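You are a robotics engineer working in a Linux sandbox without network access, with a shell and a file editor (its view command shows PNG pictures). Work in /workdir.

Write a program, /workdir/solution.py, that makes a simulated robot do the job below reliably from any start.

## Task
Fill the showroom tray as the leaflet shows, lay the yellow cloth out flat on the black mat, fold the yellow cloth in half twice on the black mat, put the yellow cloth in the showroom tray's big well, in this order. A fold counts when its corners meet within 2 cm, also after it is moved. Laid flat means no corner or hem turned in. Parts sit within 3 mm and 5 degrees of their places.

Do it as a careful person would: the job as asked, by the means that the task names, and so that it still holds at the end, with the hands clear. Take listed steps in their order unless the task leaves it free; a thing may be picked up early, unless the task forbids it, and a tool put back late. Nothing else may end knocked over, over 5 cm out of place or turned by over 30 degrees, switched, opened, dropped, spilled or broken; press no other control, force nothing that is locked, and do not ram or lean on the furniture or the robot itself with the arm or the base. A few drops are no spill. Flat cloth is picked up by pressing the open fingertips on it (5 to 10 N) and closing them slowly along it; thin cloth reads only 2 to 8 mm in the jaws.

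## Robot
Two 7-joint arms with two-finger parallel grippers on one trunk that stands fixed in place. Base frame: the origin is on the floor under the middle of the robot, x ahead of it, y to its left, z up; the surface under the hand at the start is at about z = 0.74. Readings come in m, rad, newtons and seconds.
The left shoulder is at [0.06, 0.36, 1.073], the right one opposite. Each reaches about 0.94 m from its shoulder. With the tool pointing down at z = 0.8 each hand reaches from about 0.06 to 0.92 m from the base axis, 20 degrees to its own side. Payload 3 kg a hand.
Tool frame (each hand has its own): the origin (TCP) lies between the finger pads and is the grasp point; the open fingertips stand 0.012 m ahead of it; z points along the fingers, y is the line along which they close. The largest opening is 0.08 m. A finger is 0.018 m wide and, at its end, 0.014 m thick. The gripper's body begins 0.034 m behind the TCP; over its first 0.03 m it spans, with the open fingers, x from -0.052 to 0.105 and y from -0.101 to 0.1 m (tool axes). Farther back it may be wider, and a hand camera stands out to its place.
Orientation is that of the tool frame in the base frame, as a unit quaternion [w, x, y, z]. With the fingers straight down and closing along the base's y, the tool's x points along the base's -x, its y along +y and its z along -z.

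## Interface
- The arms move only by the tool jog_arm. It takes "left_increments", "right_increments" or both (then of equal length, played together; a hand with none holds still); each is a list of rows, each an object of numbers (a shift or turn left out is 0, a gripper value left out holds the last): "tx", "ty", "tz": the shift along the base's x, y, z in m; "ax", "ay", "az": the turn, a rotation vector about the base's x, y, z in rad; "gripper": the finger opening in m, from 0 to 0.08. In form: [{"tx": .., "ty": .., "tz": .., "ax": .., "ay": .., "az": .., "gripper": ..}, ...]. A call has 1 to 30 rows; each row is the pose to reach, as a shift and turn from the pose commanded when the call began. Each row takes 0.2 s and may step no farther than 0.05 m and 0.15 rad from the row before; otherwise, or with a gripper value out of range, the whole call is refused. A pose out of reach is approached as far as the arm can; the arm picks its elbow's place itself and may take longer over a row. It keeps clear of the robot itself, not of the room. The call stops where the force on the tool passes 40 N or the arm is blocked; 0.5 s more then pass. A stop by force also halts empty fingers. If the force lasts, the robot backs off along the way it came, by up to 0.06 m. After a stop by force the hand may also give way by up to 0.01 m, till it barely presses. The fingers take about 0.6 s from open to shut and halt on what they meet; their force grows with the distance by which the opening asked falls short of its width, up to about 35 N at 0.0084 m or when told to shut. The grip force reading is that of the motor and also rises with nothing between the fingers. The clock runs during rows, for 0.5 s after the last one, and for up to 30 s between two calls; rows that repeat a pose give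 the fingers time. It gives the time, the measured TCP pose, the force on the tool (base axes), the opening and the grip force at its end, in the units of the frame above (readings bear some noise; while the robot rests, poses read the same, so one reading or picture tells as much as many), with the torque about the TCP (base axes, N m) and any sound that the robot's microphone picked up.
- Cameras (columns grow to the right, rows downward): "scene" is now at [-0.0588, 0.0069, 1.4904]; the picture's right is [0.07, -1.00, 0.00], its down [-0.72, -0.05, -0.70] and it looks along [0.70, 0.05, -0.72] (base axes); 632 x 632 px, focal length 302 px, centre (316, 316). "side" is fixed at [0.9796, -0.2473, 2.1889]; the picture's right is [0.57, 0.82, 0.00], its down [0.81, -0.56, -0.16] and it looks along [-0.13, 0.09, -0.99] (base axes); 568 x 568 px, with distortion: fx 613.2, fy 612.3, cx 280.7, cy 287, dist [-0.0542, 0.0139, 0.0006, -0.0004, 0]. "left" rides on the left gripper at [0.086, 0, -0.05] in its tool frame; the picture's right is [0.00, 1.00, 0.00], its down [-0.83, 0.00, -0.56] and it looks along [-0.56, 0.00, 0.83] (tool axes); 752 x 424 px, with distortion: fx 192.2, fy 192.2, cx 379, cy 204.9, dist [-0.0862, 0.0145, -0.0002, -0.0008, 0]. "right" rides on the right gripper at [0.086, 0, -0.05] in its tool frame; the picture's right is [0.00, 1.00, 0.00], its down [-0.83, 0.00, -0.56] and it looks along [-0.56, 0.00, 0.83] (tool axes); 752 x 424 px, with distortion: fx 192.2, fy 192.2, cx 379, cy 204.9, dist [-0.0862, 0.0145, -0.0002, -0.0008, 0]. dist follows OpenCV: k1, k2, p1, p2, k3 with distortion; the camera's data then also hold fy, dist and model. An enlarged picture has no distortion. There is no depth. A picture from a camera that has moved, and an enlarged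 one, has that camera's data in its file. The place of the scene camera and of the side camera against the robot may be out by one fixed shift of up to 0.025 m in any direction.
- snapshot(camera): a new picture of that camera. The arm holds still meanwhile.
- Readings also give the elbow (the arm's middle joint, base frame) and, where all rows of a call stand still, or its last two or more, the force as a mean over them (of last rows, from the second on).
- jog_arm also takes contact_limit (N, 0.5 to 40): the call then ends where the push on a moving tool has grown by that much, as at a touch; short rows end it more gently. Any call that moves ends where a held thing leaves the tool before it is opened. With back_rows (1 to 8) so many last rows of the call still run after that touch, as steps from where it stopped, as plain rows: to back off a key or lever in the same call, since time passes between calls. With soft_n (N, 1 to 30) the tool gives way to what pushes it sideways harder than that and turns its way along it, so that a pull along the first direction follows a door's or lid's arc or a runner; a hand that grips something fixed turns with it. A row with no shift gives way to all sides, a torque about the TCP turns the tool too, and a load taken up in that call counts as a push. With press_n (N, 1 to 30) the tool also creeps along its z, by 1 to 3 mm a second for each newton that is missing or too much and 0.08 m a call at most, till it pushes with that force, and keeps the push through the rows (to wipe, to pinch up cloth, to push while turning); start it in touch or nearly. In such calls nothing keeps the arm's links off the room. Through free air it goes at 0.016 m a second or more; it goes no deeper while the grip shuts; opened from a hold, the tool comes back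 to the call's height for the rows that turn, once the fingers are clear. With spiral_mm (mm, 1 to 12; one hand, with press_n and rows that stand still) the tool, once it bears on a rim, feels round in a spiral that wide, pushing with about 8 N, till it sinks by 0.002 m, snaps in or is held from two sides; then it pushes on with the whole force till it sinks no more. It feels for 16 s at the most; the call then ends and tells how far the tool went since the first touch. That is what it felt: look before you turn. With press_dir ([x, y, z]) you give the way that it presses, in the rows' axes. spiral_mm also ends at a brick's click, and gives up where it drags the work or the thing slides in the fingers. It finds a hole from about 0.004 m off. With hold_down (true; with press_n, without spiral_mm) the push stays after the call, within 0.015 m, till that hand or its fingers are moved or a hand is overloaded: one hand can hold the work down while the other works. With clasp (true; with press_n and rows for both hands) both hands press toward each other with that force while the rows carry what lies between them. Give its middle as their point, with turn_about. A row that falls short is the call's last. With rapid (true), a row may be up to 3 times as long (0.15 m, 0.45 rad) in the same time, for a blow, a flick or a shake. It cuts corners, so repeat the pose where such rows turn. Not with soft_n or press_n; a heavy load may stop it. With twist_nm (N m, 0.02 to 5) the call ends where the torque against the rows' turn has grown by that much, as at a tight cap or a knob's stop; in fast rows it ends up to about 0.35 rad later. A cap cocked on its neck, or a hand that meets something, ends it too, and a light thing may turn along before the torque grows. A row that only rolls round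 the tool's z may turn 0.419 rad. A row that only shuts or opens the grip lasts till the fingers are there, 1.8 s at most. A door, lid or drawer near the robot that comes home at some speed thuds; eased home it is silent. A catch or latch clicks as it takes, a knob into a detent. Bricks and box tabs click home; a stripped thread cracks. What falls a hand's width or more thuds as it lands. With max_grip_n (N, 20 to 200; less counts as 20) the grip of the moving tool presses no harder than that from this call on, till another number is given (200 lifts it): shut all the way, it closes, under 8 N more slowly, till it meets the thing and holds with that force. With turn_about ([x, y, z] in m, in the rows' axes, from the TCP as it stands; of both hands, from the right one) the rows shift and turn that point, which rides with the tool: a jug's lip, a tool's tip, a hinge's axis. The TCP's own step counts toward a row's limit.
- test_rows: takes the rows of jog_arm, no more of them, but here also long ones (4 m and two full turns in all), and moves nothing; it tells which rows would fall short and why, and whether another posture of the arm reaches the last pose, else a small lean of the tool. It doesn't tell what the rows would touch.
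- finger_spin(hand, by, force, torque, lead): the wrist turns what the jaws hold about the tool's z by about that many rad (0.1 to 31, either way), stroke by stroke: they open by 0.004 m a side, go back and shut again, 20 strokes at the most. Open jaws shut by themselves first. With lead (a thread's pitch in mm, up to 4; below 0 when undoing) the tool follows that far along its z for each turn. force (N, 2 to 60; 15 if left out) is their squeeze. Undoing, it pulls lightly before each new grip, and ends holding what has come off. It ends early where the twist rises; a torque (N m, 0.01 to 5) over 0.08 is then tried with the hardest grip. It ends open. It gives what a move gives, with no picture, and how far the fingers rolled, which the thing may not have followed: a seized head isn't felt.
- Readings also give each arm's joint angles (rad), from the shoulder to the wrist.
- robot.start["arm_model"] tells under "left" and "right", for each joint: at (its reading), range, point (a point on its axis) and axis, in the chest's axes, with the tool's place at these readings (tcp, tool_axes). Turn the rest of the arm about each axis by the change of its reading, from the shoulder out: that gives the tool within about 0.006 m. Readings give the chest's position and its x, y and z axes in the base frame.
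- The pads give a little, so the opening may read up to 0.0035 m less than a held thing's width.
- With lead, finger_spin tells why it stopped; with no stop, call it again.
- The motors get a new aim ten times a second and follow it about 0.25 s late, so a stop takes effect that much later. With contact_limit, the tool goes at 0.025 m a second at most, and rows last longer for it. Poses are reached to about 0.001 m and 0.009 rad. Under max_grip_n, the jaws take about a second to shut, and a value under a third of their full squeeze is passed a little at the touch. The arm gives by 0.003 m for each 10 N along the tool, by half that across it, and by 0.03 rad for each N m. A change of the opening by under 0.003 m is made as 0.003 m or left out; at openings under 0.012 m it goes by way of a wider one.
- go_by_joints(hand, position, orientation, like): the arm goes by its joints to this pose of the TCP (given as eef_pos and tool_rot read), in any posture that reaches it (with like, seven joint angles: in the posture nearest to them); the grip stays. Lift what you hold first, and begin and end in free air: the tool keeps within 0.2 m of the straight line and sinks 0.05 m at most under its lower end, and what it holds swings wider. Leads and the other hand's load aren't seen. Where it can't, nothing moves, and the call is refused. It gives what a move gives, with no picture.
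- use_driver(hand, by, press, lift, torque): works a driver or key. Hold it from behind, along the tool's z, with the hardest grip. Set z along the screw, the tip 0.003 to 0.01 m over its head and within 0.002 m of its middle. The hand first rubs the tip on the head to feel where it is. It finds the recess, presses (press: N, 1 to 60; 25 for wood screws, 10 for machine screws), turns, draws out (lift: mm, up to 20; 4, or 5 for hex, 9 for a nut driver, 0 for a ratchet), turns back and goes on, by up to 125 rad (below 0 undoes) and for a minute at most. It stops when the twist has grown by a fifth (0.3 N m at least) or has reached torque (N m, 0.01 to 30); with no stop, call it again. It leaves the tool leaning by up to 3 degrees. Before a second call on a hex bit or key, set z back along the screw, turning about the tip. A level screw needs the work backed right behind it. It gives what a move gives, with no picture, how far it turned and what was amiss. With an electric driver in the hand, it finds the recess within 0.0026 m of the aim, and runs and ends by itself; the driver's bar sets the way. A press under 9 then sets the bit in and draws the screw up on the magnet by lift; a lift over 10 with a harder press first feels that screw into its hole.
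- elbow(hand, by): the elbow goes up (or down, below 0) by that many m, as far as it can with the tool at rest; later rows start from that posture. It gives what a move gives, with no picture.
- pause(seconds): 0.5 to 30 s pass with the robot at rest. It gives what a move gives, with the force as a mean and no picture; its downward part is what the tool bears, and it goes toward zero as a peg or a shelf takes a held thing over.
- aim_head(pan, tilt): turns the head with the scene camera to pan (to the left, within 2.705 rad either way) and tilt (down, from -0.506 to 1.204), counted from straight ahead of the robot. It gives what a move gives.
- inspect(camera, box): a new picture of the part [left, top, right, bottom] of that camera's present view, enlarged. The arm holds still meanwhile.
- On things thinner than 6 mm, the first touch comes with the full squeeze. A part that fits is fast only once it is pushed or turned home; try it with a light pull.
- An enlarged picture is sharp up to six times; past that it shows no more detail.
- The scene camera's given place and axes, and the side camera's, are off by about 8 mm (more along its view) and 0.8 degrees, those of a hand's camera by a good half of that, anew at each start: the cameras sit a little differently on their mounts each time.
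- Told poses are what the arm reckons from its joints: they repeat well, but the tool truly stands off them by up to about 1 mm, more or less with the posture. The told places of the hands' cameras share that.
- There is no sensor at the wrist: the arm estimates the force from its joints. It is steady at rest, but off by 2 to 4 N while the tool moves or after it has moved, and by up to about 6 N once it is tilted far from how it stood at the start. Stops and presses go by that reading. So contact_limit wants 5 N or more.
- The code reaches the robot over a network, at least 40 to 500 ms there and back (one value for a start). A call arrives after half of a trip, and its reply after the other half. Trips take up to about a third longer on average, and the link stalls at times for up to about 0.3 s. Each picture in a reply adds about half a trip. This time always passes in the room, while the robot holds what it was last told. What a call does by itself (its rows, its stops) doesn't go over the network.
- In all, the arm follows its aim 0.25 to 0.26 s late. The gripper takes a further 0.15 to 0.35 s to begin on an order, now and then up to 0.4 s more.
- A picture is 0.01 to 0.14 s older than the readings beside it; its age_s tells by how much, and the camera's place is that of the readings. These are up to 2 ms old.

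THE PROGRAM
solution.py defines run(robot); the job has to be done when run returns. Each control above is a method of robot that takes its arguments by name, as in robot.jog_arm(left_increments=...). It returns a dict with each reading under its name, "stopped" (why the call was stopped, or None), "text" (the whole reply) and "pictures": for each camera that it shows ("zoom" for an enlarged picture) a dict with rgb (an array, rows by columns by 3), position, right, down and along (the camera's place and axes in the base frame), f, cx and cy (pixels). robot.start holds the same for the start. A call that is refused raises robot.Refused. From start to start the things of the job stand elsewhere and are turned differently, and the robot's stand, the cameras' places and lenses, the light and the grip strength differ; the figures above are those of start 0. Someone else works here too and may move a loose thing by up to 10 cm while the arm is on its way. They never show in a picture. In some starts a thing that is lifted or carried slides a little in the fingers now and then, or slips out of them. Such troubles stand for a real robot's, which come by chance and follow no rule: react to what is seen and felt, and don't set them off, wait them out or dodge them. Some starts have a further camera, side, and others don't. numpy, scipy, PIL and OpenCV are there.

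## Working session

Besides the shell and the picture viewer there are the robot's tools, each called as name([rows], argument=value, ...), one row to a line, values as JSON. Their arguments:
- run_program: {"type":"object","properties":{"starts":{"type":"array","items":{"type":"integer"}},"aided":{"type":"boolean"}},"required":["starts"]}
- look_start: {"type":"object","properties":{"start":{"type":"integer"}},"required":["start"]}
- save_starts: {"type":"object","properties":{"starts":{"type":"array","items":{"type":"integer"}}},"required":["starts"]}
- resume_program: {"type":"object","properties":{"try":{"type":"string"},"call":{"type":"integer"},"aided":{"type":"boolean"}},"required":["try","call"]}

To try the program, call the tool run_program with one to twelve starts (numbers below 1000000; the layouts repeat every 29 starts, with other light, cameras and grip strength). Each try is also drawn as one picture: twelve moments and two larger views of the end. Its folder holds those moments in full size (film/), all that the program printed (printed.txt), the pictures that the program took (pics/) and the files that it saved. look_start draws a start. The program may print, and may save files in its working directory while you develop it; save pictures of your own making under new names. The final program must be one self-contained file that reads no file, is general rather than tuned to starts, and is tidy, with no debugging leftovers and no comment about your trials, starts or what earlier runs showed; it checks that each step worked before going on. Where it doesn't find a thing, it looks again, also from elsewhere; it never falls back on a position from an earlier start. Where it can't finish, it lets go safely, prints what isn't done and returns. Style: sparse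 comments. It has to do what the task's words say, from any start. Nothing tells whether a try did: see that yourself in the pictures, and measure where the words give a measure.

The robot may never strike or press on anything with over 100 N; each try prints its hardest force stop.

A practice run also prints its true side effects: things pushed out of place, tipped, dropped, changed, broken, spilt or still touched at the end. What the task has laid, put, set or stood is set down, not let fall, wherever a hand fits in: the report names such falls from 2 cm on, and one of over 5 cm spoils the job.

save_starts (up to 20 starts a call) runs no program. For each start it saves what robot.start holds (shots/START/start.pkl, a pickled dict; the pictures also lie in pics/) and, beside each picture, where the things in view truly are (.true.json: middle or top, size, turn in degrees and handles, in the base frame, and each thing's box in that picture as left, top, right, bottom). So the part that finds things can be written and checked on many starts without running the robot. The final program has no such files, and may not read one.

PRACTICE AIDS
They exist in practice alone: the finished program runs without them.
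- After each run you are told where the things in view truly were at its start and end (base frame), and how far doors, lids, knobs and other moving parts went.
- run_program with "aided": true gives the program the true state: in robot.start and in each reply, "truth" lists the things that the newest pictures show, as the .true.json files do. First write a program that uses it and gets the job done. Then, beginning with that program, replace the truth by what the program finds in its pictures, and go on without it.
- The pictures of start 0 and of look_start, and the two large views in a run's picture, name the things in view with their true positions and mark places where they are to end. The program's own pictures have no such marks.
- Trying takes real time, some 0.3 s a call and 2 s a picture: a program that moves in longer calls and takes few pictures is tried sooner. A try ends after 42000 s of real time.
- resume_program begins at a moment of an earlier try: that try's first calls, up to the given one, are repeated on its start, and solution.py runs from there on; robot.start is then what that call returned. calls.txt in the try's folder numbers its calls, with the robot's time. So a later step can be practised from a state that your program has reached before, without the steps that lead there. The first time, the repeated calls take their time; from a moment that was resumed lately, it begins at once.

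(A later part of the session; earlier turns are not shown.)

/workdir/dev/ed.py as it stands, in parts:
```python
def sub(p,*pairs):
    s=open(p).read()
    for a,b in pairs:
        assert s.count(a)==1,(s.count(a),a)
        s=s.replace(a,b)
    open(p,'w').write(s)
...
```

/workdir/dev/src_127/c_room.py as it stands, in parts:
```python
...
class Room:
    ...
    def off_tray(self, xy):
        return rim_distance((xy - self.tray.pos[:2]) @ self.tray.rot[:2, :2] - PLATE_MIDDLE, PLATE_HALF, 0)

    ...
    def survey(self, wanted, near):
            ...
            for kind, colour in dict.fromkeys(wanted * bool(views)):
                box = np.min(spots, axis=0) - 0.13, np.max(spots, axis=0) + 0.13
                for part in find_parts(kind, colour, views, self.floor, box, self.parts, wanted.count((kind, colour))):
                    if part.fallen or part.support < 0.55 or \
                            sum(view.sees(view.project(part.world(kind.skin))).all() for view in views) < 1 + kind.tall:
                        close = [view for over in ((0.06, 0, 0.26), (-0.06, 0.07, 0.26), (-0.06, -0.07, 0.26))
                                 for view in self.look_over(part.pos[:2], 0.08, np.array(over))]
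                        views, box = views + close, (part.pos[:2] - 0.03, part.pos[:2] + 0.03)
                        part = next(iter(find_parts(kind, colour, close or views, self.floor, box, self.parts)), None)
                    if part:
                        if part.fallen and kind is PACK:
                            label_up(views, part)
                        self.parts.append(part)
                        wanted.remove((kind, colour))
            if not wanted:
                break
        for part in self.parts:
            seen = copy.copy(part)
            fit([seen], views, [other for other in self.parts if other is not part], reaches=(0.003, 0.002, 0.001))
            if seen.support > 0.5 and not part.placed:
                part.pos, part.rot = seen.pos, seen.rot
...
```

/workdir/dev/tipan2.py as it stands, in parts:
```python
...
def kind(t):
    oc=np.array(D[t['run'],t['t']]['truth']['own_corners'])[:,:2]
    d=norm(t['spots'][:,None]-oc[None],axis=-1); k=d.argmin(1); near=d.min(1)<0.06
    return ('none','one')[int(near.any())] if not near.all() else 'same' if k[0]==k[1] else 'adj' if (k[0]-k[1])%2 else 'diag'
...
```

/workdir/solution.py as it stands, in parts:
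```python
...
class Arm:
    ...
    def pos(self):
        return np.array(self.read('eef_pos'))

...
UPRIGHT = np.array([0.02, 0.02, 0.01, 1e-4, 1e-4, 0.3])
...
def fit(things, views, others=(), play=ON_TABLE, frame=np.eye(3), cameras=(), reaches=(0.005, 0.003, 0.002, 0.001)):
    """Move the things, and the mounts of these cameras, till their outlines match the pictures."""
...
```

View /tmp/s268.png

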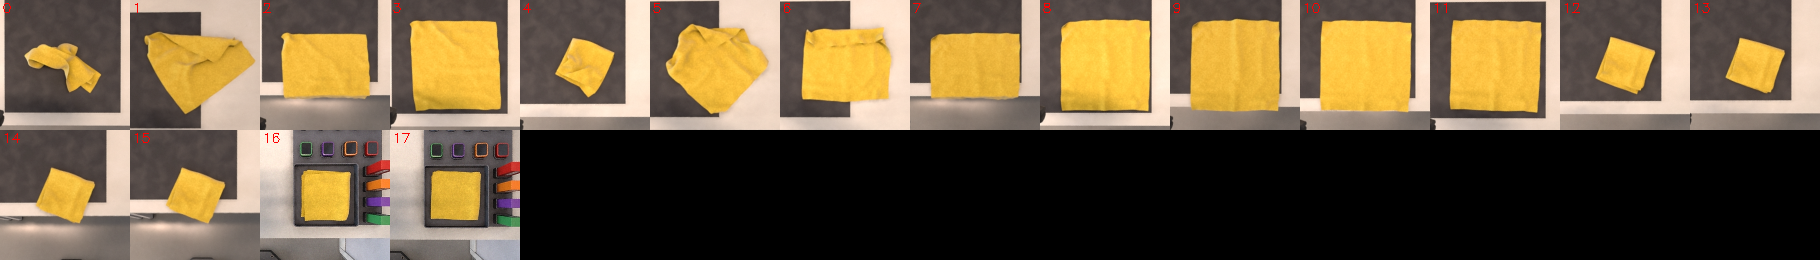

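```bash
cd /workdir && python3 - <<'E'
import sys; sys.path.insert(0,'dev')
from ed import sub
sub('src/c_room.py',("""                    if part.fallen or part.support < 0.55 or \\
""","""                    among_rims = not kind.tall and self.off_tray(part.pos[:2]) < 0
                    if part.fallen or part.support < 0.55 or among_rims or \\
"""),("""self.floor, box, self.parts)), None)
                    if part:
""","""self.floor, box, self.parts)), None)
                        if part and among_rims and len(close) > 1:
                            fit([part], close, self.parts, UPRIGHT)
                    if part:
"""))
E
python3 dev/final.py && python3 dev/lint.py; cp solution.py dev/solution_128.py; cp -r src dev/src_128; diff dev/solution_127.py solution.py; python3 dev/stages.py /tmp/x127.png $(ls -d runs/127_* | grep -v 263)
```

```text
2421 lines
173         self.rig.note(reply)
189         self.note(robot.start)
194     def note(self, reply):
204         return self.note(self.robot.jog_arm(**{f'{a.name}_increments': r for a, r in rows.items()}, **options))
207         self.note(self.robot.pause(seconds=seconds))
213                 self.note(self.robot.elbow(hand=arm.name, by=0.25))
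2419         print(f"Not done: {'; '.join(left)} ({trouble})")
2420 lines; longest 139
741c741,742
<         if thing.support > 0.4 and all(norm(thing.pos - t.pos) > 0.02 for t in found):
---
>         known = any(norm(thing.pos - other.pos) < 0.01 for other in others)
>         if thing.support > 0.4 and not known and all(norm(thing.pos - t.pos) > 0.02 for t in found):
1072c1073,1074
<                     if part.fallen or part.support < 0.55 or \
---
>                     among_rims = not kind.tall and self.off_tray(part.pos[:2]) < 0
>                     if part.fallen or part.support < 0.55 or among_rims or \
1077a1080,1081
>                         if part and among_rims and len(close) > 1:
>                             fit([part], close, self.parts, UPRIGHT)
runs/127_start252 10 [('387', np.float64(0.76)), ('399', np.float64(1.06)), ('456', np.float64(0.29)), ('472', np.float64(0.27)), ('502', np.float64(0.29)), ('514', np.float64(0.28))]
runs/127_start262 8 [('395', np.float64(0.71)), ('405', np.float64(1.01)), ('462', np.float64(0.27)), ('478', np.float64(0.26)), ('508', np.float64(0.28))]
runs/127_start264 13 [('452', np.float64(1.0)), ('462', np.float64(1.0)), ('518', np.float64(0.27)), ('532', np.float64(0.27)), ('546', np.float64(0.28)), ('561', np.float64(0.27)), ('573', np.float64(0.26)), ('602', np.float64(0.3)), ('617', np.float64(0.3))]
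runs/127_start265 12 [('472', np.float64(1.02)), ('482', np.float64(1.02)), ('538', np.float64(0.26)), ('555', np.float64(0.26)), ('570', np.float64(0.24)), ('599', np.float64(0.25))]
runs/127_start266 21 [('651', np.float64(1.06)), ('661', np.float64(1.06)), ('716', np.float64(0.28)), ('732', np.float64(0.27)), ('761', np.float64(0.28))]
runs/127_start267 9 [('392', np.float64(0.74)), ('402', np.float64(1.05)), ('460', np.float64(0.28)), ('473', np.float64(0.28)), ('490', np.float64(0.26)), ('503', np.float64(0.26)), ('533', np.float64(0.28))]
runs/127_start268 18 [('616', np.float64(1.01)), ('625', np.float64(1.01)), ('681', np.float64(0.28)), ('694', np.float64(0.27)), ('708', np.float64(0.26)), ('719', np.float64(0.26)), ('749', np.float64(0.3)), ('762', np.float64(0.3))]
runs/127_start269 23 [('680', np.float64(1.1)), ('689', np.float64(1.11)), ('746', np.float64(0.29)), ('763', np.float64(0.3)), ('779', np.float64(0.28)), ('808', np.float64(0.27)), ('820', np.float64(0.26))]
runs/127_start270 24 [('668', np.float64(0.76)), ('678', np.float64(1.06)), ('736', np.float64(0.29)), ('752', np.float64(0.29)), ('765', np.float64(0.29)), ('780', np.float64(0.28)), ('810', np.float64(0.28)), ('823', np.float64(0.27))]
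runs/127_start271 15 [('571', np.float64(0.96)), ('583', np.float64(0.96)), ('640', np.float64(0.24)), ('656', np.float64(0.23)), ('683', np.float64(0.27))]
runs/127_start272 17 [('574', np.float64(0.74)), ('585', np.float64(1.06)), ('642', np.float64(0.29)), ('655', np.float64(0.29)), ('671', np.float64(0.27)), ('681', np.float64(0.27)), ('710', np.float64(0.29))]
```

View /tmp/x127.png

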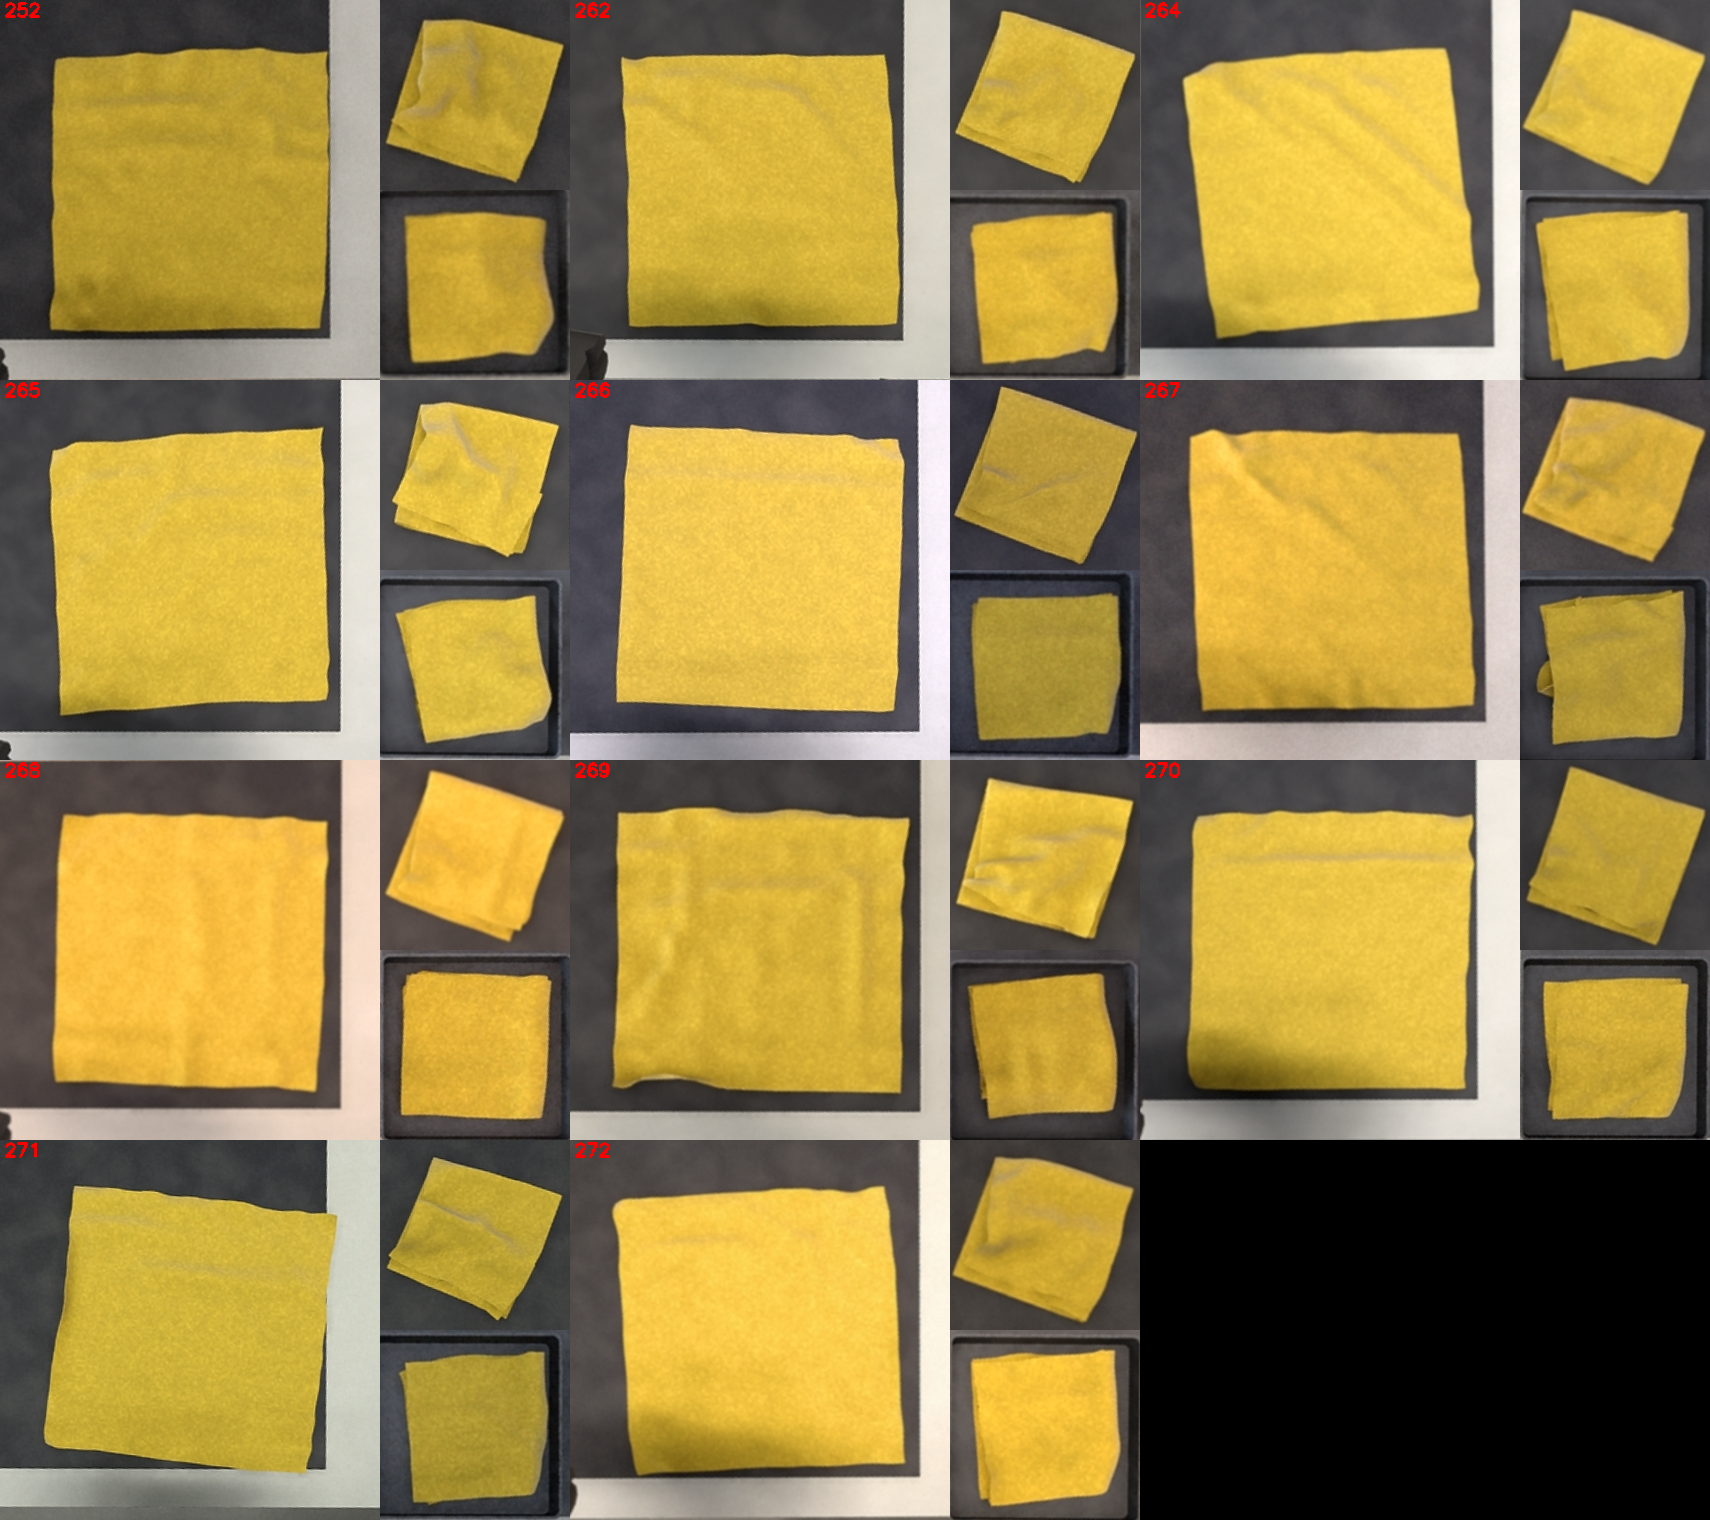

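run_program(starts=[263,268,273,274,275,276,277,278,279,280,281,282])

```text
start 263: the program ran to its end; ended at 1337 s after 672 calls; force stops 0; side effects: none; picture: runs/128_start263/film.png
truly, at the start (base frame, m): small cleaner bottle middle [0.648, 0.009, 0.78], turned -90.0 degrees; round watch charger middle [0.641, -0.091, 0.746], turned -127.0 degrees; green watch head middle [0.739, -0.189, 0.745], turned -66.0 degrees; green strap pack middle [0.827, -0.135, 0.772], turned -6.0 degrees; round watch charger middle [0.646, -0.157, 0.746], turned -91.0 degrees; purple watch head middle [0.907, -0.109, 0.745], turned -22.0 degrees; purple strap pack middle [0.698, -0.002, 0.772], turned 73.0 degrees; round watch charger middle [0.751, -0.104, 0.746], turned 109.0 degrees; orange watch head middle [0.587, -0.002, 0.745], turned 110.0 degrees; orange strap pack middle [0.813, -0.076, 0.772], turned -42.0 degrees; round watch charger middle [0.841, -0.205, 0.746], turned 114.0 degrees; red watch head middle [0.829, 0.014, 0.745], turned 110.0 degrees; red strap pack middle [0.754, -0.027, 0.772], turned -106.0 degrees; yellow cloth middle [0.786, 0.245, 0.761], its own corners [[0.817, 0.328, 0.743], [0.79, 0.24, 0.743], [0.709, 0.143, 0.743], [0.723, 0.296, 0.744]], 28% lying open; black mat top [0.78, 0.24, 0.742], turned -90.0 degrees; showroom tray's big well top [0.688, -0.335, 0.748], turned -90.0 degrees
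truly, at the end (base frame, m): small cleaner bottle middle [0.898, -0.476, 0.788], turned -74.0 degrees; round watch charger middle [0.898, -0.325, 0.754], turned 80.0 degrees; green watch head middle [0.82, -0.282, 0.753], turned -90.0 degrees; green strap pack middle [0.624, -0.47, 0.78], turned 90.0 degrees; round watch charger middle [0.898, -0.275, 0.754], turned -61.0 degrees; purple watch head middle [0.82, -0.343, 0.753], turned -90.0 degrees; purple strap pack middle [0.668, -0.47, 0.78], turned 90.0 degrees; round watch charger middle [0.898, -0.425, 0.754], turned 34.0 degrees; orange watch head middle [0.82, -0.405, 0.753], turned -90.0 degrees; orange strap pack middle [0.711, -0.47, 0.78], turned -90.0 degrees; round watch charger middle [0.898, -0.374, 0.754], turned -21.0 degrees; red watch head middle [0.82, -0.468, 0.753], turned -90.0 degrees; red strap pack middle [0.756, -0.471, 0.78], turned -90.0 degrees; yellow cloth middle [0.694, -0.341, 0.753], its own corners [[0.753, -0.272, 0.749], [0.754, -0.275, 0.752], [0.752, -0.271, 0.751], [0.758, -0.27, 0.749]], 25% lying open; black mat top [0.78, 0.24, 0.742], turned -90.0 degrees; showroom tray's big well top [0.688, -0.335, 0.748], turned -90.0 degrees

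start 268: the program ran to its end; ended at 1288 s after 654 calls; force stops 0; side effects: none; picture: runs/128_start268/film.png
truly, at the start (base frame, m): small cleaner bottle middle [0.604, -0.153, 0.78], turned 39.0 degrees; round watch charger middle [0.762, -0.116, 0.746], turned -78.0 degrees; green watch head middle [0.767, -0.26, 0.745], turned -89.0 degrees; green strap pack middle [0.923, -0.236, 0.772], turned -151.0 degrees; round watch charger middle [0.612, -0.092, 0.746], turned -167.0 degrees; purple watch head middle [0.706, -0.119, 0.745], turned 89.0 degrees; purple strap pack middle [0.673, -0.178, 0.772], turned -157.0 degrees; round watch charger middle [0.819, -0.017, 0.746], turned -28.0 degrees; orange watch head middle [0.836, -0.225, 0.745], turned -8.0 degrees; orange strap pack middle [0.741, -0.035, 0.772], turned -70.0 degrees; round watch charger middle [0.829, -0.147, 0.746], turned -154.0 degrees; red watch head middle [0.621, -0.254, 0.745], turned -96.0 degrees; red strap pack middle [0.741, -0.182, 0.772], turned -101.0 degrees; yellow cloth middle [0.75, 0.19, 0.763], its own corners [[0.782, 0.283, 0.743], [0.75, 0.196, 0.744], [0.662, 0.105, 0.743], [0.665, 0.169, 0.755]], 23% lying open; black mat top [0.78, 0.19, 0.742], turned -90.0 degrees; showroom tray's big well top [0.688, -0.385, 0.748], turned -90.0 degrees
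truly, at the end (base frame, m): small cleaner bottle middle [0.898, -0.524, 0.788], turned 55.0 degrees; round watch charger middle [0.898, -0.425, 0.754], turned 118.0 degrees; green watch head middle [0.82, -0.332, 0.753], turned -91.0 degrees; green strap pack middle [0.624, -0.521, 0.78], turned -89.0 degrees; round watch charger middle [0.898, -0.326, 0.754], turned -91.0 degrees; purple watch head middle [0.82, -0.394, 0.753], turned -90.0 degrees; purple strap pack middle [0.668, -0.52, 0.78], turned -90.0 degrees; round watch charger middle [0.898, -0.475, 0.754], turned -73.0 degrees; orange watch head middle [0.82, -0.457, 0.753], turned -90.0 degrees; orange strap pack middle [0.712, -0.521, 0.78], turned -89.0 degrees; round watch charger middle [0.898, -0.374, 0.754], turned -169.0 degrees; red watch head middle [0.82, -0.518, 0.753], turned -90.0 degrees; red strap pack middle [0.756, -0.521, 0.78], turned -90.0 degrees; yellow cloth middle [0.703, -0.382, 0.757], its own corners [[0.763, -0.311, 0.751], [0.758, -0.317, 0.749], [0.745, -0.307, 0.751], [0.75, -0.312, 0.75]], 23% lying open; black mat top [0.78, 0.19, 0.742], turned -90.0 degrees; showroom tray's big well top [0.688, -0.385, 0.748], turned -90.0 degrees

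start 273: the program ran to its end; ended at 2063 s after 1015 calls; force stops 0; side effects: none; picture: runs/128_start273/film.png
truly, at the start (base frame, m): small cleaner bottle middle [0.675, -0.047, 0.78], turned -23.0 degrees; round watch charger middle [0.564, -0.108, 0.746], turned 147.0 degrees; green watch head middle [0.689, -0.187, 0.745], turned -74.0 degrees; green strap pack middle [0.779, 0.038, 0.772], turned 165.0 degrees; round watch charger middle [0.561, -0.201, 0.746], turned -45.0 degrees; purple watch head middle [0.692, -0.124, 0.745], turned -135.0 degrees; purple strap pack middle [0.887, -0.051, 0.772], turned 115.0 degrees; round watch charger middle [0.859, -0.161, 0.746], turned -10.0 degrees; orange watch head middle [0.598, -0.045, 0.745], turned -88.0 degrees; orange strap pack middle [0.768, -0.112, 0.772], turned -32.0 degrees; round watch charger middle [0.786, -0.031, 0.746], turned 142.0 degrees; red watch head middle [0.617, -0.193, 0.745], turned -6.0 degrees; red strap pack middle [0.694, 0.007, 0.772], turned 11.0 degrees; yellow cloth middle [0.765, 0.223, 0.76], its own corners [[0.764, 0.312, 0.743], [0.74, 0.228, 0.745], [0.705, 0.127, 0.743], [0.696, 0.256, 0.745]], 27% lying open; black mat top [0.73, 0.24, 0.742], turned -90.0 degrees; showroom tray's big well top [0.638, -0.335, 0.748], turned -90.0 degrees
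truly, at the end (base frame, m): small cleaner bottle middle [0.848, -0.476, 0.788], turned -23.0 degrees; round watch charger middle [0.848, -0.275, 0.754], turned 145.0 degrees; green watch head middle [0.77, -0.282, 0.753], turned -89.0 degrees; green strap pack middle [0.573, -0.47, 0.78], turned 90.0 degrees; round watch charger middle [0.848, -0.326, 0.754], turned -59.0 degrees; purple watch head middle [0.77, -0.344, 0.753], turned -90.0 degrees; purple strap pack middle [0.618, -0.47, 0.78], turned -90.0 degrees; round watch charger middle [0.848, -0.375, 0.754], turned -70.0 degrees; orange watch head middle [0.77, -0.406, 0.753], turned -90.0 degrees; orange strap pack middle [0.662, -0.47, 0.78], turned -90.0 degrees; round watch charger middle [0.848, -0.425, 0.754], turned 113.0 degrees; red watch head middle [0.77, -0.468, 0.753], turned -90.0 degrees; red strap pack middle [0.706, -0.47, 0.78], turned 90.0 degrees; yellow cloth middle [0.64, -0.337, 0.754], its own corners [[0.702, -0.272, 0.75], [0.691, -0.29, 0.762], [0.702, -0.275, 0.755], [0.703, -0.279, 0.755]], 25% lying open; black mat top [0.73, 0.24, 0.742], turned -90.0 degrees; showroom tray's big well top [0.638, -0.335, 0.748], turned -90.0 degrees

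start 274: the program ran to its end; ended at 935 s after 455 calls; force stops 0; side effects: none; picture: runs/128_start274/film.png
truly, at the start (base frame, m): small cleaner bottle middle [0.728, -0.032, 0.78], turned 70.0 degrees; round watch charger middle [0.652, 0.029, 0.746], turned 143.0 degrees; green watch head middle [0.772, -0.157, 0.745], turned -107.0 degrees; green strap pack middle [0.622, -0.032, 0.772], turned -97.0 degrees; round watch charger middle [0.702, -0.098, 0.746], turned -140.0 degrees; purple watch head middle [0.859, -0.155, 0.745], turned -162.0 degrees; purple strap pack middle [0.55, -0.029, 0.772], turned -80.0 degrees; round watch charger middle [0.6, -0.19, 0.746], turned 139.0 degrees; orange watch head middle [0.83, -0.012, 0.745], turned 32.0 degrees; orange strap pack middle [0.844, -0.074, 0.772], turned -45.0 degrees; round watch charger middle [0.622, -0.125, 0.746], turned 53.0 degrees; red watch head middle [0.695, -0.198, 0.745], turned -59.0 degrees; red strap pack middle [0.557, -0.1, 0.772], turned 92.0 degrees; yellow cloth middle [0.744, 0.268, 0.759], its own corners [[0.758, 0.366, 0.743], [0.746, 0.276, 0.742], [0.699, 0.153, 0.743], [0.683, 0.314, 0.746]], 27% lying open; black mat top [0.73, 0.24, 0.742], turned -90.0 degrees; showroom tray's big well top [0.638, -0.335, 0.748], turned -90.0 degrees
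truly, at the end (base frame, m): small cleaner bottle middle [0.847, -0.474, 0.788], turned 70.0 degrees; round watch charger middle [0.847, -0.375, 0.754], turned -172.0 degrees; green watch head middle [0.77, -0.281, 0.753], turned -90.0 degrees; green strap pack middle [0.574, -0.471, 0.78], turned -90.0 degrees; round watch charger middle [0.848, -0.325, 0.754], turned 55.0 degrees; purple watch head middle [0.77, -0.344, 0.753], turned -90.0 degrees; purple strap pack middle [0.618, -0.47, 0.78], turned -90.0 degrees; round watch charger middle [0.848, -0.275, 0.754], turned 153.0 degrees; orange watch head middle [0.77, -0.406, 0.753], turned -90.0 degrees; orange strap pack middle [0.662, -0.471, 0.78], turned -90.0 degrees; round watch charger middle [0.848, -0.425, 0.754], turned -113.0 degrees; red watch head middle [0.77, -0.468, 0.753], turned -90.0 degrees; red strap pack middle [0.706, -0.471, 0.78], turned 90.0 degrees; yellow cloth middle [0.642, -0.347, 0.755], its own corners [[0.694, -0.273, 0.751], [0.701, -0.279, 0.749], [0.701, -0.284, 0.751], [0.699, -0.29, 0.75]], 24% lying open; black mat top [0.73, 0.24, 0.742], turned -90.0 degrees; showroom tray's big well top [0.638, -0.335, 0.748], turned -90.0 degrees

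start 275: the program ran to its end; ended at 945 s after 474 calls; force stops 0; side effects: none; picture: runs/128_start275/film.png
truly, at the start (base frame, m): small cleaner bottle middle [0.621, -0.054, 0.78], turned 127.0 degrees; round watch charger middle [0.776, -0.05, 0.746], turned -115.0 degrees; green watch head middle [0.676, -0.255, 0.745], turned -96.0 degrees; green strap pack middle [0.536, -0.237, 0.772], turned -166.0 degrees; round watch charger middle [0.689, -0.026, 0.746], turned -85.0 degrees; purple watch head middle [0.82, -0.216, 0.745], turned 52.0 degrees; purple strap pack middle [0.69, -0.082, 0.772], turned 6.0 degrees; round watch charger middle [0.747, -0.227, 0.746], turned 96.0 degrees; orange watch head middle [0.67, -0.164, 0.745], turned -96.0 degrees; orange strap pack middle [0.849, -0.054, 0.772], turned 22.0 degrees; round watch charger middle [0.856, -0.138, 0.746], turned -130.0 degrees; red watch head middle [0.564, -0.166, 0.745], turned -177.0 degrees; red strap pack middle [0.582, -0.116, 0.772], turned -7.0 degrees; yellow cloth middle [0.736, 0.245, 0.759], its own corners [[0.75, 0.33, 0.743], [0.72, 0.248, 0.743], [0.691, 0.119, 0.743], [0.673, 0.286, 0.75]], 27% lying open; black mat top [0.73, 0.19, 0.742], turned -90.0 degrees; showroom tray's big well top [0.638, -0.385, 0.748], turned -90.0 degrees
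truly, at the end (base frame, m): small cleaner bottle middle [0.848, -0.524, 0.788], turned 156.0 degrees; round watch charger middle [0.848, -0.474, 0.754], turned -145.0 degrees; green watch head middle [0.77, -0.332, 0.753], turned -90.0 degrees; green strap pack middle [0.574, -0.52, 0.78], turned -90.0 degrees; round watch charger middle [0.848, -0.375, 0.754], turned -25.0 degrees; purple watch head middle [0.77, -0.394, 0.753], turned -90.0 degrees; purple strap pack middle [0.618, -0.521, 0.78], turned 89.0 degrees; round watch charger middle [0.848, -0.325, 0.754], turned 96.0 degrees; orange watch head middle [0.77, -0.456, 0.753], turned -90.0 degrees; orange strap pack middle [0.662, -0.521, 0.78], turned -90.0 degrees; round watch charger middle [0.847, -0.425, 0.754], turned 155.0 degrees; red watch head middle [0.77, -0.517, 0.753], turned -90.0 degrees; red strap pack middle [0.705, -0.52, 0.78], turned -91.0 degrees; yellow cloth middle [0.643, -0.386, 0.754], its own corners [[0.702, -0.318, 0.75], [0.707, -0.326, 0.749], [0.7, -0.317, 0.751], [0.693, -0.323, 0.75]], 25% lying open; black mat top [0.73, 0.19, 0.742], turned -90.0 degrees; showroom tray's big well top [0.638, -0.385, 0.748], turned -90.0 degrees

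start 276: the program ran to its end; ended at 1849 s after 838 calls; force stops 0; side effects: none; picture: runs/128_start276/film.png
truly, at the start (base frame, m): small cleaner bottle middle [0.631, 0.114, 0.78], turned -155.0 degrees; round watch charger middle [0.526, -0.002, 0.746], turned 114.0 degrees; green watch head middle [0.729, -0.092, 0.745], turned -85.0 degrees; green strap pack middle [0.642, -0.013, 0.772], turned 122.0 degrees; round watch charger middle [0.72, 0.128, 0.746], turned 61.0 degrees; purple watch head middle [0.832, 0.003, 0.745], turned -72.0 degrees; purple strap pack middle [0.771, 0.07, 0.772], turned 1.0 degrees; round watch charger middle [0.609, 0.054, 0.746], turned -53.0 degrees; orange watch head middle [0.648, -0.088, 0.745], turned 81.0 degrees; orange strap pack middle [0.858, 0.112, 0.772], turned 80.0 degrees; round watch charger middle [0.729, -0.012, 0.746], turned 17.0 degrees; red watch head middle [0.683, 0.05, 0.745], turned 167.0 degrees; red strap pack middle [0.788, -0.076, 0.772], turned 166.0 degrees; yellow cloth middle [0.728, 0.35, 0.76], its own corners [[0.74, 0.44, 0.743], [0.725, 0.348, 0.742], [0.663, 0.23, 0.743], [0.685, 0.408, 0.747]], 27% lying open; black mat top [0.73, 0.34, 0.742], turned -90.0 degrees; showroom tray's big well top [0.638, -0.235, 0.748], turned -90.0 degrees
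truly, at the end (base frame, m): small cleaner bottle middle [0.848, -0.375, 0.788], turned -155.0 degrees; round watch charger middle [0.847, -0.175, 0.754], turned 114.0 degrees; green watch head middle [0.769, -0.182, 0.753], turned -90.0 degrees; green strap pack middle [0.574, -0.371, 0.78], turned 90.0 degrees; round watch charger middle [0.847, -0.225, 0.754], turned 16.0 degrees; purple watch head middle [0.77, -0.243, 0.753], turned -90.0 degrees; purple strap pack middle [0.618, -0.37, 0.78], turned 90.0 degrees; round watch charger middle [0.848, -0.275, 0.754], turned -38.0 degrees; orange watch head middle [0.771, -0.306, 0.753], turned -89.0 degrees; orange strap pack middle [0.663, -0.37, 0.78], turned 90.0 degrees; round watch charger middle [0.849, -0.325, 0.754], turned 17.0 degrees; red watch head middle [0.77, -0.368, 0.753], turned -90.0 degrees; red strap pack middle [0.706, -0.371, 0.78], turned 90.0 degrees; yellow cloth middle [0.642, -0.239, 0.755], its own corners [[0.703, -0.175, 0.755], [0.704, -0.175, 0.751], [0.698, -0.167, 0.755], [0.698, -0.18, 0.751]], 25% lying open; black mat top [0.73, 0.34, 0.742], turned -90.0 degrees; showroom tray's big well top [0.638, -0.235, 0.748], turned -90.0 degrees

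start 277: the program ran to its end; ended at 1010 s after 522 calls; force stops 0; side effects: none; picture: runs/128_start277/film.png
truly, at the start (base frame, m): small cleaner bottle middle [0.596, -0.121, 0.78], turned 139.0 degrees; round watch charger middle [0.568, -0.215, 0.746], turned -52.0 degrees; green watch head middle [0.72, -0.276, 0.745], turned -95.0 degrees; green strap pack middle [0.66, -0.167, 0.772], turned -8.0 degrees; round watch charger middle [0.783, -0.161, 0.746], turned 133.0 degrees; purple watch head middle [0.654, -0.084, 0.745], turned 106.0 degrees; purple strap pack middle [0.716, -0.129, 0.772], turned -176.0 degrees; round watch charger middle [0.868, -0.238, 0.746], turned -79.0 degrees; orange watch head middle [0.863, -0.123, 0.745], turned -88.0 degrees; orange strap pack middle [0.772, -0.086, 0.772], turned 12.0 degrees; round watch charger middle [0.573, -0.302, 0.746], turned -62.0 degrees; red watch head middle [0.646, -0.271, 0.745], turned 135.0 degrees; red strap pack middle [0.71, -0.19, 0.772], turned 80.0 degrees; yellow cloth middle [0.782, 0.144, 0.76], its own corners [[0.809, 0.24, 0.743], [0.756, 0.169, 0.743], [0.695, 0.069, 0.743], [0.708, 0.1, 0.743]], 22% lying open; black mat top [0.73, 0.14, 0.742], turned -90.0 degrees; showroom tray's big well top [0.638, -0.435, 0.748], turned -90.0 degrees
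truly, at the end (base frame, m): small cleaner bottle middle [0.848, -0.575, 0.788], turned 138.0 degrees; round watch charger middle [0.848, -0.475, 0.754], turned -127.0 degrees; green watch head middle [0.77, -0.382, 0.753], turned -90.0 degrees; green strap pack middle [0.574, -0.57, 0.78], turned -90.0 degrees; round watch charger middle [0.848, -0.525, 0.754], turned -32.0 degrees; purple watch head middle [0.77, -0.443, 0.753], turned -90.0 degrees; purple strap pack middle [0.618, -0.571, 0.78], turned -90.0 degrees; round watch charger middle [0.849, -0.425, 0.754], turned -109.0 degrees; orange watch head middle [0.77, -0.505, 0.753], turned -90.0 degrees; orange strap pack middle [0.662, -0.57, 0.78], turned 89.0 degrees; round watch charger middle [0.849, -0.375, 0.754], turned -62.0 degrees; red watch head middle [0.77, -0.567, 0.753], turned -90.0 degrees; red strap pack middle [0.706, -0.57, 0.78], turned 90.0 degrees; yellow cloth middle [0.651, -0.445, 0.755], its own corners [[0.706, -0.377, 0.749], [0.707, -0.377, 0.749], [0.707, -0.377, 0.75], [0.704, -0.381, 0.754]], 23% lying open; black mat top [0.73, 0.14, 0.742], turned -90.0 degrees; showroom tray's big well top [0.638, -0.435, 0.748], turned -90.0 degrees

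start 278: the program ran to its end; ended at 1160 s after 520 calls; force stops 0; side effects: none; picture: runs/128_start278/film.png
truly, at the start (base frame, m): small cleaner bottle middle [0.906, -0.16, 0.78], turned 15.0 degrees; round watch charger middle [0.638, -0.015, 0.746], turned 114.0 degrees; green watch head middle [0.669, -0.243, 0.745], turned -82.0 degrees; green strap pack middle [0.615, -0.084, 0.772], turned -110.0 degrees; round watch charger middle [0.79, -0.057, 0.746], turned -72.0 degrees; purple watch head middle [0.83, -0.139, 0.745], turned -172.0 degrees; purple strap pack middle [0.732, -0.094, 0.772], turned -59.0 degrees; round watch charger middle [0.678, -0.112, 0.746], turned 176.0 degrees; orange watch head middle [0.752, -0.18, 0.745], turned 63.0 degrees; orange strap pack middle [0.901, -0.097, 0.772], turned 146.0 degrees; round watch charger middle [0.559, -0.076, 0.746], turned 95.0 degrees; red watch head middle [0.679, -0.18, 0.745], turned -171.0 degrees; red strap pack middle [0.826, -0.207, 0.772], turned -38.0 degrees; yellow cloth middle [0.728, 0.203, 0.759], its own corners [[0.746, 0.3, 0.743], [0.713, 0.228, 0.743], [0.667, 0.086, 0.743], [0.656, 0.227, 0.747]], 27% lying open; black mat top [0.73, 0.19, 0.742], turned -90.0 degrees; showroom tray's big well top [0.638, -0.385, 0.748], turned -90.0 degrees
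truly, at the end (base frame, m): small cleaner bottle middle [0.848, -0.526, 0.788], turned 3.0 degrees; round watch charger middle [0.848, -0.325, 0.754], turned 159.0 degrees; green watch head middle [0.77, -0.332, 0.753], turned -90.0 degrees; green strap pack middle [0.574, -0.52, 0.78], turned -90.0 degrees; round watch charger middle [0.848, -0.426, 0.754], turned -129.0 degrees; purple watch head middle [0.771, -0.394, 0.753], turned -89.0 degrees; purple strap pack middle [0.618, -0.521, 0.78], turned -90.0 degrees; round watch charger middle [0.848, -0.475, 0.754], turned -78.0 degrees; orange watch head middle [0.77, -0.456, 0.753], turned -90.0 degrees; orange strap pack middle [0.662, -0.521, 0.78], turned -91.0 degrees; round watch charger middle [0.848, -0.375, 0.754], turned 95.0 degrees; red watch head middle [0.77, -0.518, 0.753], turned -90.0 degrees; red strap pack middle [0.707, -0.52, 0.78], turned -90.0 degrees; yellow cloth middle [0.638, -0.389, 0.753], its own corners [[0.701, -0.314, 0.749], [0.708, -0.325, 0.749], [0.688, -0.323, 0.752], [0.685, -0.323, 0.751]], 28% lying open; black mat top [0.73, 0.19, 0.742], turned -90.0 degrees; showroom tray's big well top [0.638, -0.385, 0.748], turned -90.0 degrees

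start 279: the program ran to its end; ended at 2304 s after 1073 calls; force stops 0; side effects: none; picture: runs/128_start279/film.png
truly, at the start (base frame, m): small cleaner bottle middle [0.543, -0.011, 0.78], turned -9.0 degrees; round watch charger middle [0.583, -0.109, 0.746], turned -171.0 degrees; green watch head middle [0.754, -0.189, 0.745], turned -84.0 degrees; green strap pack middle [0.752, -0.136, 0.772], turned -10.0 degrees; round watch charger middle [0.671, -0.198, 0.746], turned 59.0 degrees; purple watch head middle [0.899, -0.163, 0.745], turned -111.0 degrees; purple strap pack middle [0.733, -0.005, 0.772], turned 12.0 degrees; round watch charger middle [0.635, 0.034, 0.746], turned -9.0 degrees; orange watch head middle [0.658, -0.131, 0.745], turned 97.0 degrees; orange strap pack middle [0.802, -0.084, 0.772], turned -3.0 degrees; round watch charger middle [0.873, -0.051, 0.746], turned 94.0 degrees; red watch head middle [0.624, -0.03, 0.745], turned 129.0 degrees; red strap pack middle [0.55, 0.047, 0.773], turned -23.0 degrees; yellow cloth middle [0.774, 0.256, 0.762], its own corners [[0.805, 0.35, 0.743], [0.804, 0.256, 0.743], [0.715, 0.13, 0.743], [0.704, 0.281, 0.761]], 24% lying open; black mat top [0.73, 0.24, 0.742], turned -90.0 degrees; showroom tray's big well top [0.638, -0.335, 0.748], turned -90.0 degrees
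truly, at the end (base frame, m): small cleaner bottle middle [0.848, -0.474, 0.788], turned -9.0 degrees; round watch charger middle [0.848, -0.275, 0.754], turned -171.0 degrees; green watch head middle [0.771, -0.281, 0.753], turned -90.0 degrees; green strap pack middle [0.573, -0.47, 0.78], turned 90.0 degrees; round watch charger middle [0.848, -0.324, 0.754], turned 135.0 degrees; purple watch head middle [0.77, -0.345, 0.753], turned -90.0 degrees; purple strap pack middle [0.618, -0.47, 0.78], turned 90.0 degrees; round watch charger middle [0.848, -0.374, 0.754], turned 141.0 degrees; orange watch head middle [0.771, -0.406, 0.753], turned -90.0 degrees; orange strap pack middle [0.662, -0.47, 0.78], turned -90.0 degrees; round watch charger middle [0.848, -0.425, 0.754], turned 4.0 degrees; red watch head middle [0.77, -0.468, 0.753], turned -90.0 degrees; red strap pack middle [0.706, -0.47, 0.78], turned 89.0 degrees; yellow cloth middle [0.637, -0.342, 0.753], its own corners [[0.708, -0.277, 0.749], [0.696, -0.29, 0.761], [0.702, -0.282, 0.757], [0.703, -0.278, 0.757]], 25% lying open; black mat top [0.73, 0.24, 0.742], turned -90.0 degrees; showroom tray's big well top [0.638, -0.335, 0.748], turned -90.0 degrees

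start 280: the program ran to its end; ended at 1031 s after 462 calls; force stops 0; side effects: none; picture: runs/128_start280/film.png
truly, at the start (base frame, m): small cleaner bottle middle [0.609, -0.029, 0.78], turned 157.0 degrees; round watch charger middle [0.826, -0.169, 0.746], turned 31.0 degrees; green watch head middle [0.708, -0.24, 0.745], turned -86.0 degrees; green strap pack middle [0.754, -0.155, 0.772], turned -38.0 degrees; round watch charger middle [0.689, -0.085, 0.746], turned -61.0 degrees; purple watch head middle [0.626, -0.103, 0.745], turned -92.0 degrees; purple strap pack middle [0.689, -0.153, 0.772], turned 107.0 degrees; round watch charger middle [0.552, -0.104, 0.746], turned 155.0 degrees; orange watch head middle [0.571, -0.171, 0.745], turned -92.0 degrees; orange strap pack middle [0.873, -0.111, 0.772], turned -171.0 degrees; round watch charger middle [0.816, -0.237, 0.746], turned 160.0 degrees; red watch head middle [0.648, -0.214, 0.745], turned 173.0 degrees; red strap pack middle [0.802, -0.061, 0.772], turned -152.0 degrees; yellow cloth middle [0.71, 0.222, 0.761], its own corners [[0.738, 0.298, 0.743], [0.691, 0.224, 0.743], [0.661, 0.117, 0.743], [0.657, 0.27, 0.743]], 27% lying open; black mat top [0.73, 0.19, 0.742], turned -90.0 degrees; showroom tray's big well top [0.638, -0.385, 0.748], turned -90.0 degrees
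truly, at the end (base frame, m): small cleaner bottle middle [0.847, -0.525, 0.788], turned 157.0 degrees; round watch charger middle [0.848, -0.474, 0.754], turned -134.0 degrees; green watch head middle [0.77, -0.332, 0.753], turned -90.0 degrees; green strap pack middle [0.574, -0.52, 0.78], turned -90.0 degrees; round watch charger middle [0.848, -0.424, 0.754], turned -60.0 degrees; purple watch head middle [0.77, -0.394, 0.753], turned -90.0 degrees; purple strap pack middle [0.618, -0.52, 0.78], turned 90.0 degrees; round watch charger middle [0.847, -0.325, 0.754], turned 154.0 degrees; orange watch head middle [0.769, -0.456, 0.753], turned -91.0 degrees; orange strap pack middle [0.662, -0.521, 0.78], turned 90.0 degrees; round watch charger middle [0.848, -0.375, 0.754], turned -170.0 degrees; red watch head middle [0.77, -0.518, 0.753], turned -90.0 degrees; red strap pack middle [0.706, -0.521, 0.78], turned 90.0 degrees; yellow cloth middle [0.641, -0.394, 0.753], its own corners [[0.705, -0.329, 0.749], [0.701, -0.327, 0.753], [0.706, -0.328, 0.755], [0.71, -0.336, 0.749]], 25% lying open; black mat top [0.73, 0.19, 0.742], turned -90.0 degrees; showroom tray's big well top [0.638, -0.385, 0.748], turned -90.0 degrees

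start 281: the program ran to its end; ended at 1682 s after 867 calls; force stops 1, the hardest at 40 N; side effects: none; picture: runs/128_start281/film.png
truly, at the start (base frame, m): small cleaner bottle middle [0.598, 0.01, 0.78], turned -155.0 degrees; round watch charger middle [0.768, 0.085, 0.746], turned -138.0 degrees; green watch head middle [0.703, -0.141, 0.745], turned -83.0 degrees; green strap pack middle [0.654, 0.029, 0.772], turned -132.0 degrees; round watch charger middle [0.858, -0.157, 0.746], turned -86.0 degrees; purple watch head middle [0.834, -0.031, 0.745], turned 91.0 degrees; purple strap pack middle [0.711, 0.017, 0.772], turned -56.0 degrees; round watch charger middle [0.768, -0.138, 0.746], turned -101.0 degrees; orange watch head middle [0.544, -0.14, 0.745], turned 128.0 degrees; orange strap pack middle [0.638, -0.068, 0.772], turned -26.0 degrees; round watch charger middle [0.718, -0.067, 0.746], turned 160.0 degrees; red watch head middle [0.635, -0.155, 0.745], turned -91.0 degrees; red strap pack middle [0.551, -0.065, 0.772], turned 56.0 degrees; yellow cloth middle [0.68, 0.281, 0.759], its own corners [[0.649, 0.38, 0.743], [0.652, 0.3, 0.745], [0.694, 0.147, 0.743], [0.603, 0.269, 0.747]], 27% lying open; black mat top [0.73, 0.29, 0.742], turned -90.0 degrees; showroom tray's big well top [0.638, -0.285, 0.748], turned -90.0 degrees
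truly, at the end (base frame, m): small cleaner bottle middle [0.851, -0.425, 0.788], turned -156.0 degrees; round watch charger middle [0.852, -0.376, 0.754], turned 147.0 degrees; green watch head middle [0.773, -0.232, 0.753], turned 89.0 degrees; green strap pack middle [0.578, -0.419, 0.78], turned -90.0 degrees; round watch charger middle [0.851, -0.326, 0.754], turned -161.0 degrees; purple watch head middle [0.774, -0.294, 0.753], turned -91.0 degrees; purple strap pack middle [0.621, -0.421, 0.78], turned -90.0 degrees; round watch charger middle [0.852, -0.226, 0.754], turned -102.0 degrees; orange watch head middle [0.774, -0.357, 0.753], turned -90.0 degrees; orange strap pack middle [0.665, -0.42, 0.78], turned -90.0 degrees; round watch charger middle [0.852, -0.276, 0.754], turned -20.0 degrees; red watch head middle [0.773, -0.418, 0.753], turned -90.0 degrees; red strap pack middle [0.709, -0.42, 0.78], turned 89.0 degrees; yellow cloth middle [0.65, -0.298, 0.755], its own corners [[0.701, -0.226, 0.75], [0.703, -0.227, 0.75], [0.691, -0.225, 0.752], [0.705, -0.231, 0.753]], 24% lying open; black mat top [0.73, 0.29, 0.742], turned -90.0 degrees; showroom tray's big well top [0.641, -0.285, 0.748], turned -90.0 degrees

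start 282: the program ran to its end; ended at 870 s after 467 calls; force stops 0; side effects: none; picture: runs/128_start282/film.png
truly, at the start (base frame, m): small cleaner bottle middle [0.742, -0.017, 0.78], turned 33.0 degrees; round watch charger middle [0.571, -0.168, 0.746], turned -113.0 degrees; green watch head middle [0.761, -0.086, 0.745], turned -78.0 degrees; green strap pack middle [0.816, -0.079, 0.772], turned -71.0 degrees; round watch charger middle [0.767, 0.041, 0.746], turned -17.0 degrees; purple watch head middle [0.664, -0.057, 0.745], turned 109.0 degrees; purple strap pack middle [0.62, 0.008, 0.772], turned -17.0 degrees; round watch charger middle [0.636, -0.16, 0.746], turned -120.0 degrees; orange watch head middle [0.827, -0.192, 0.745], turned -23.0 degrees; orange strap pack middle [0.907, -0.106, 0.772], turned 129.0 degrees; round watch charger middle [0.865, -0.001, 0.746], turned -57.0 degrees; red watch head middle [0.598, -0.077, 0.745], turned 132.0 degrees; red strap pack middle [0.542, 0.002, 0.772], turned -85.0 degrees; yellow cloth middle [0.678, 0.229, 0.76], its own corners [[0.709, 0.329, 0.743], [0.675, 0.242, 0.743], [0.61, 0.116, 0.743], [0.606, 0.24, 0.743]], 23% lying open; black mat top [0.73, 0.24, 0.742], turned -90.0 degrees; showroom tray's big well top [0.638, -0.335, 0.748], turned -90.0 degrees
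truly, at the end (base frame, m): small cleaner bottle middle [0.847, -0.476, 0.788], turned 33.0 degrees; round watch charger middle [0.848, -0.274, 0.754], turned -113.0 degrees; green watch head middle [0.769, -0.282, 0.753], turned -90.0 degrees; green strap pack middle [0.574, -0.471, 0.78], turned -90.0 degrees; round watch charger middle [0.848, -0.374, 0.754], turned -62.0 degrees; purple watch head middle [0.771, -0.344, 0.753], turned -90.0 degrees; purple strap pack middle [0.618, -0.47, 0.78], turned -90.0 degrees; round watch charger middle [0.848, -0.324, 0.754], turned -120.0 degrees; orange watch head middle [0.77, -0.405, 0.753], turned -90.0 degrees; orange strap pack middle [0.662, -0.47, 0.78], turned 91.0 degrees; round watch charger middle [0.848, -0.424, 0.754], turned -117.0 degrees; red watch head middle [0.77, -0.468, 0.753], turned -90.0 degrees; red strap pack middle [0.706, -0.47, 0.78], turned -89.0 degrees; yellow cloth middle [0.647, -0.346, 0.755], its own corners [[0.697, -0.268, 0.753], [0.703, -0.282, 0.749], [0.696, -0.275, 0.752], [0.692, -0.278, 0.752]], 25% lying open; black mat top [0.73, 0.24, 0.742], turned -90.0 degrees; showroom tray's big well top [0.638, -0.335, 0.748], turned -90.0 degrees
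```

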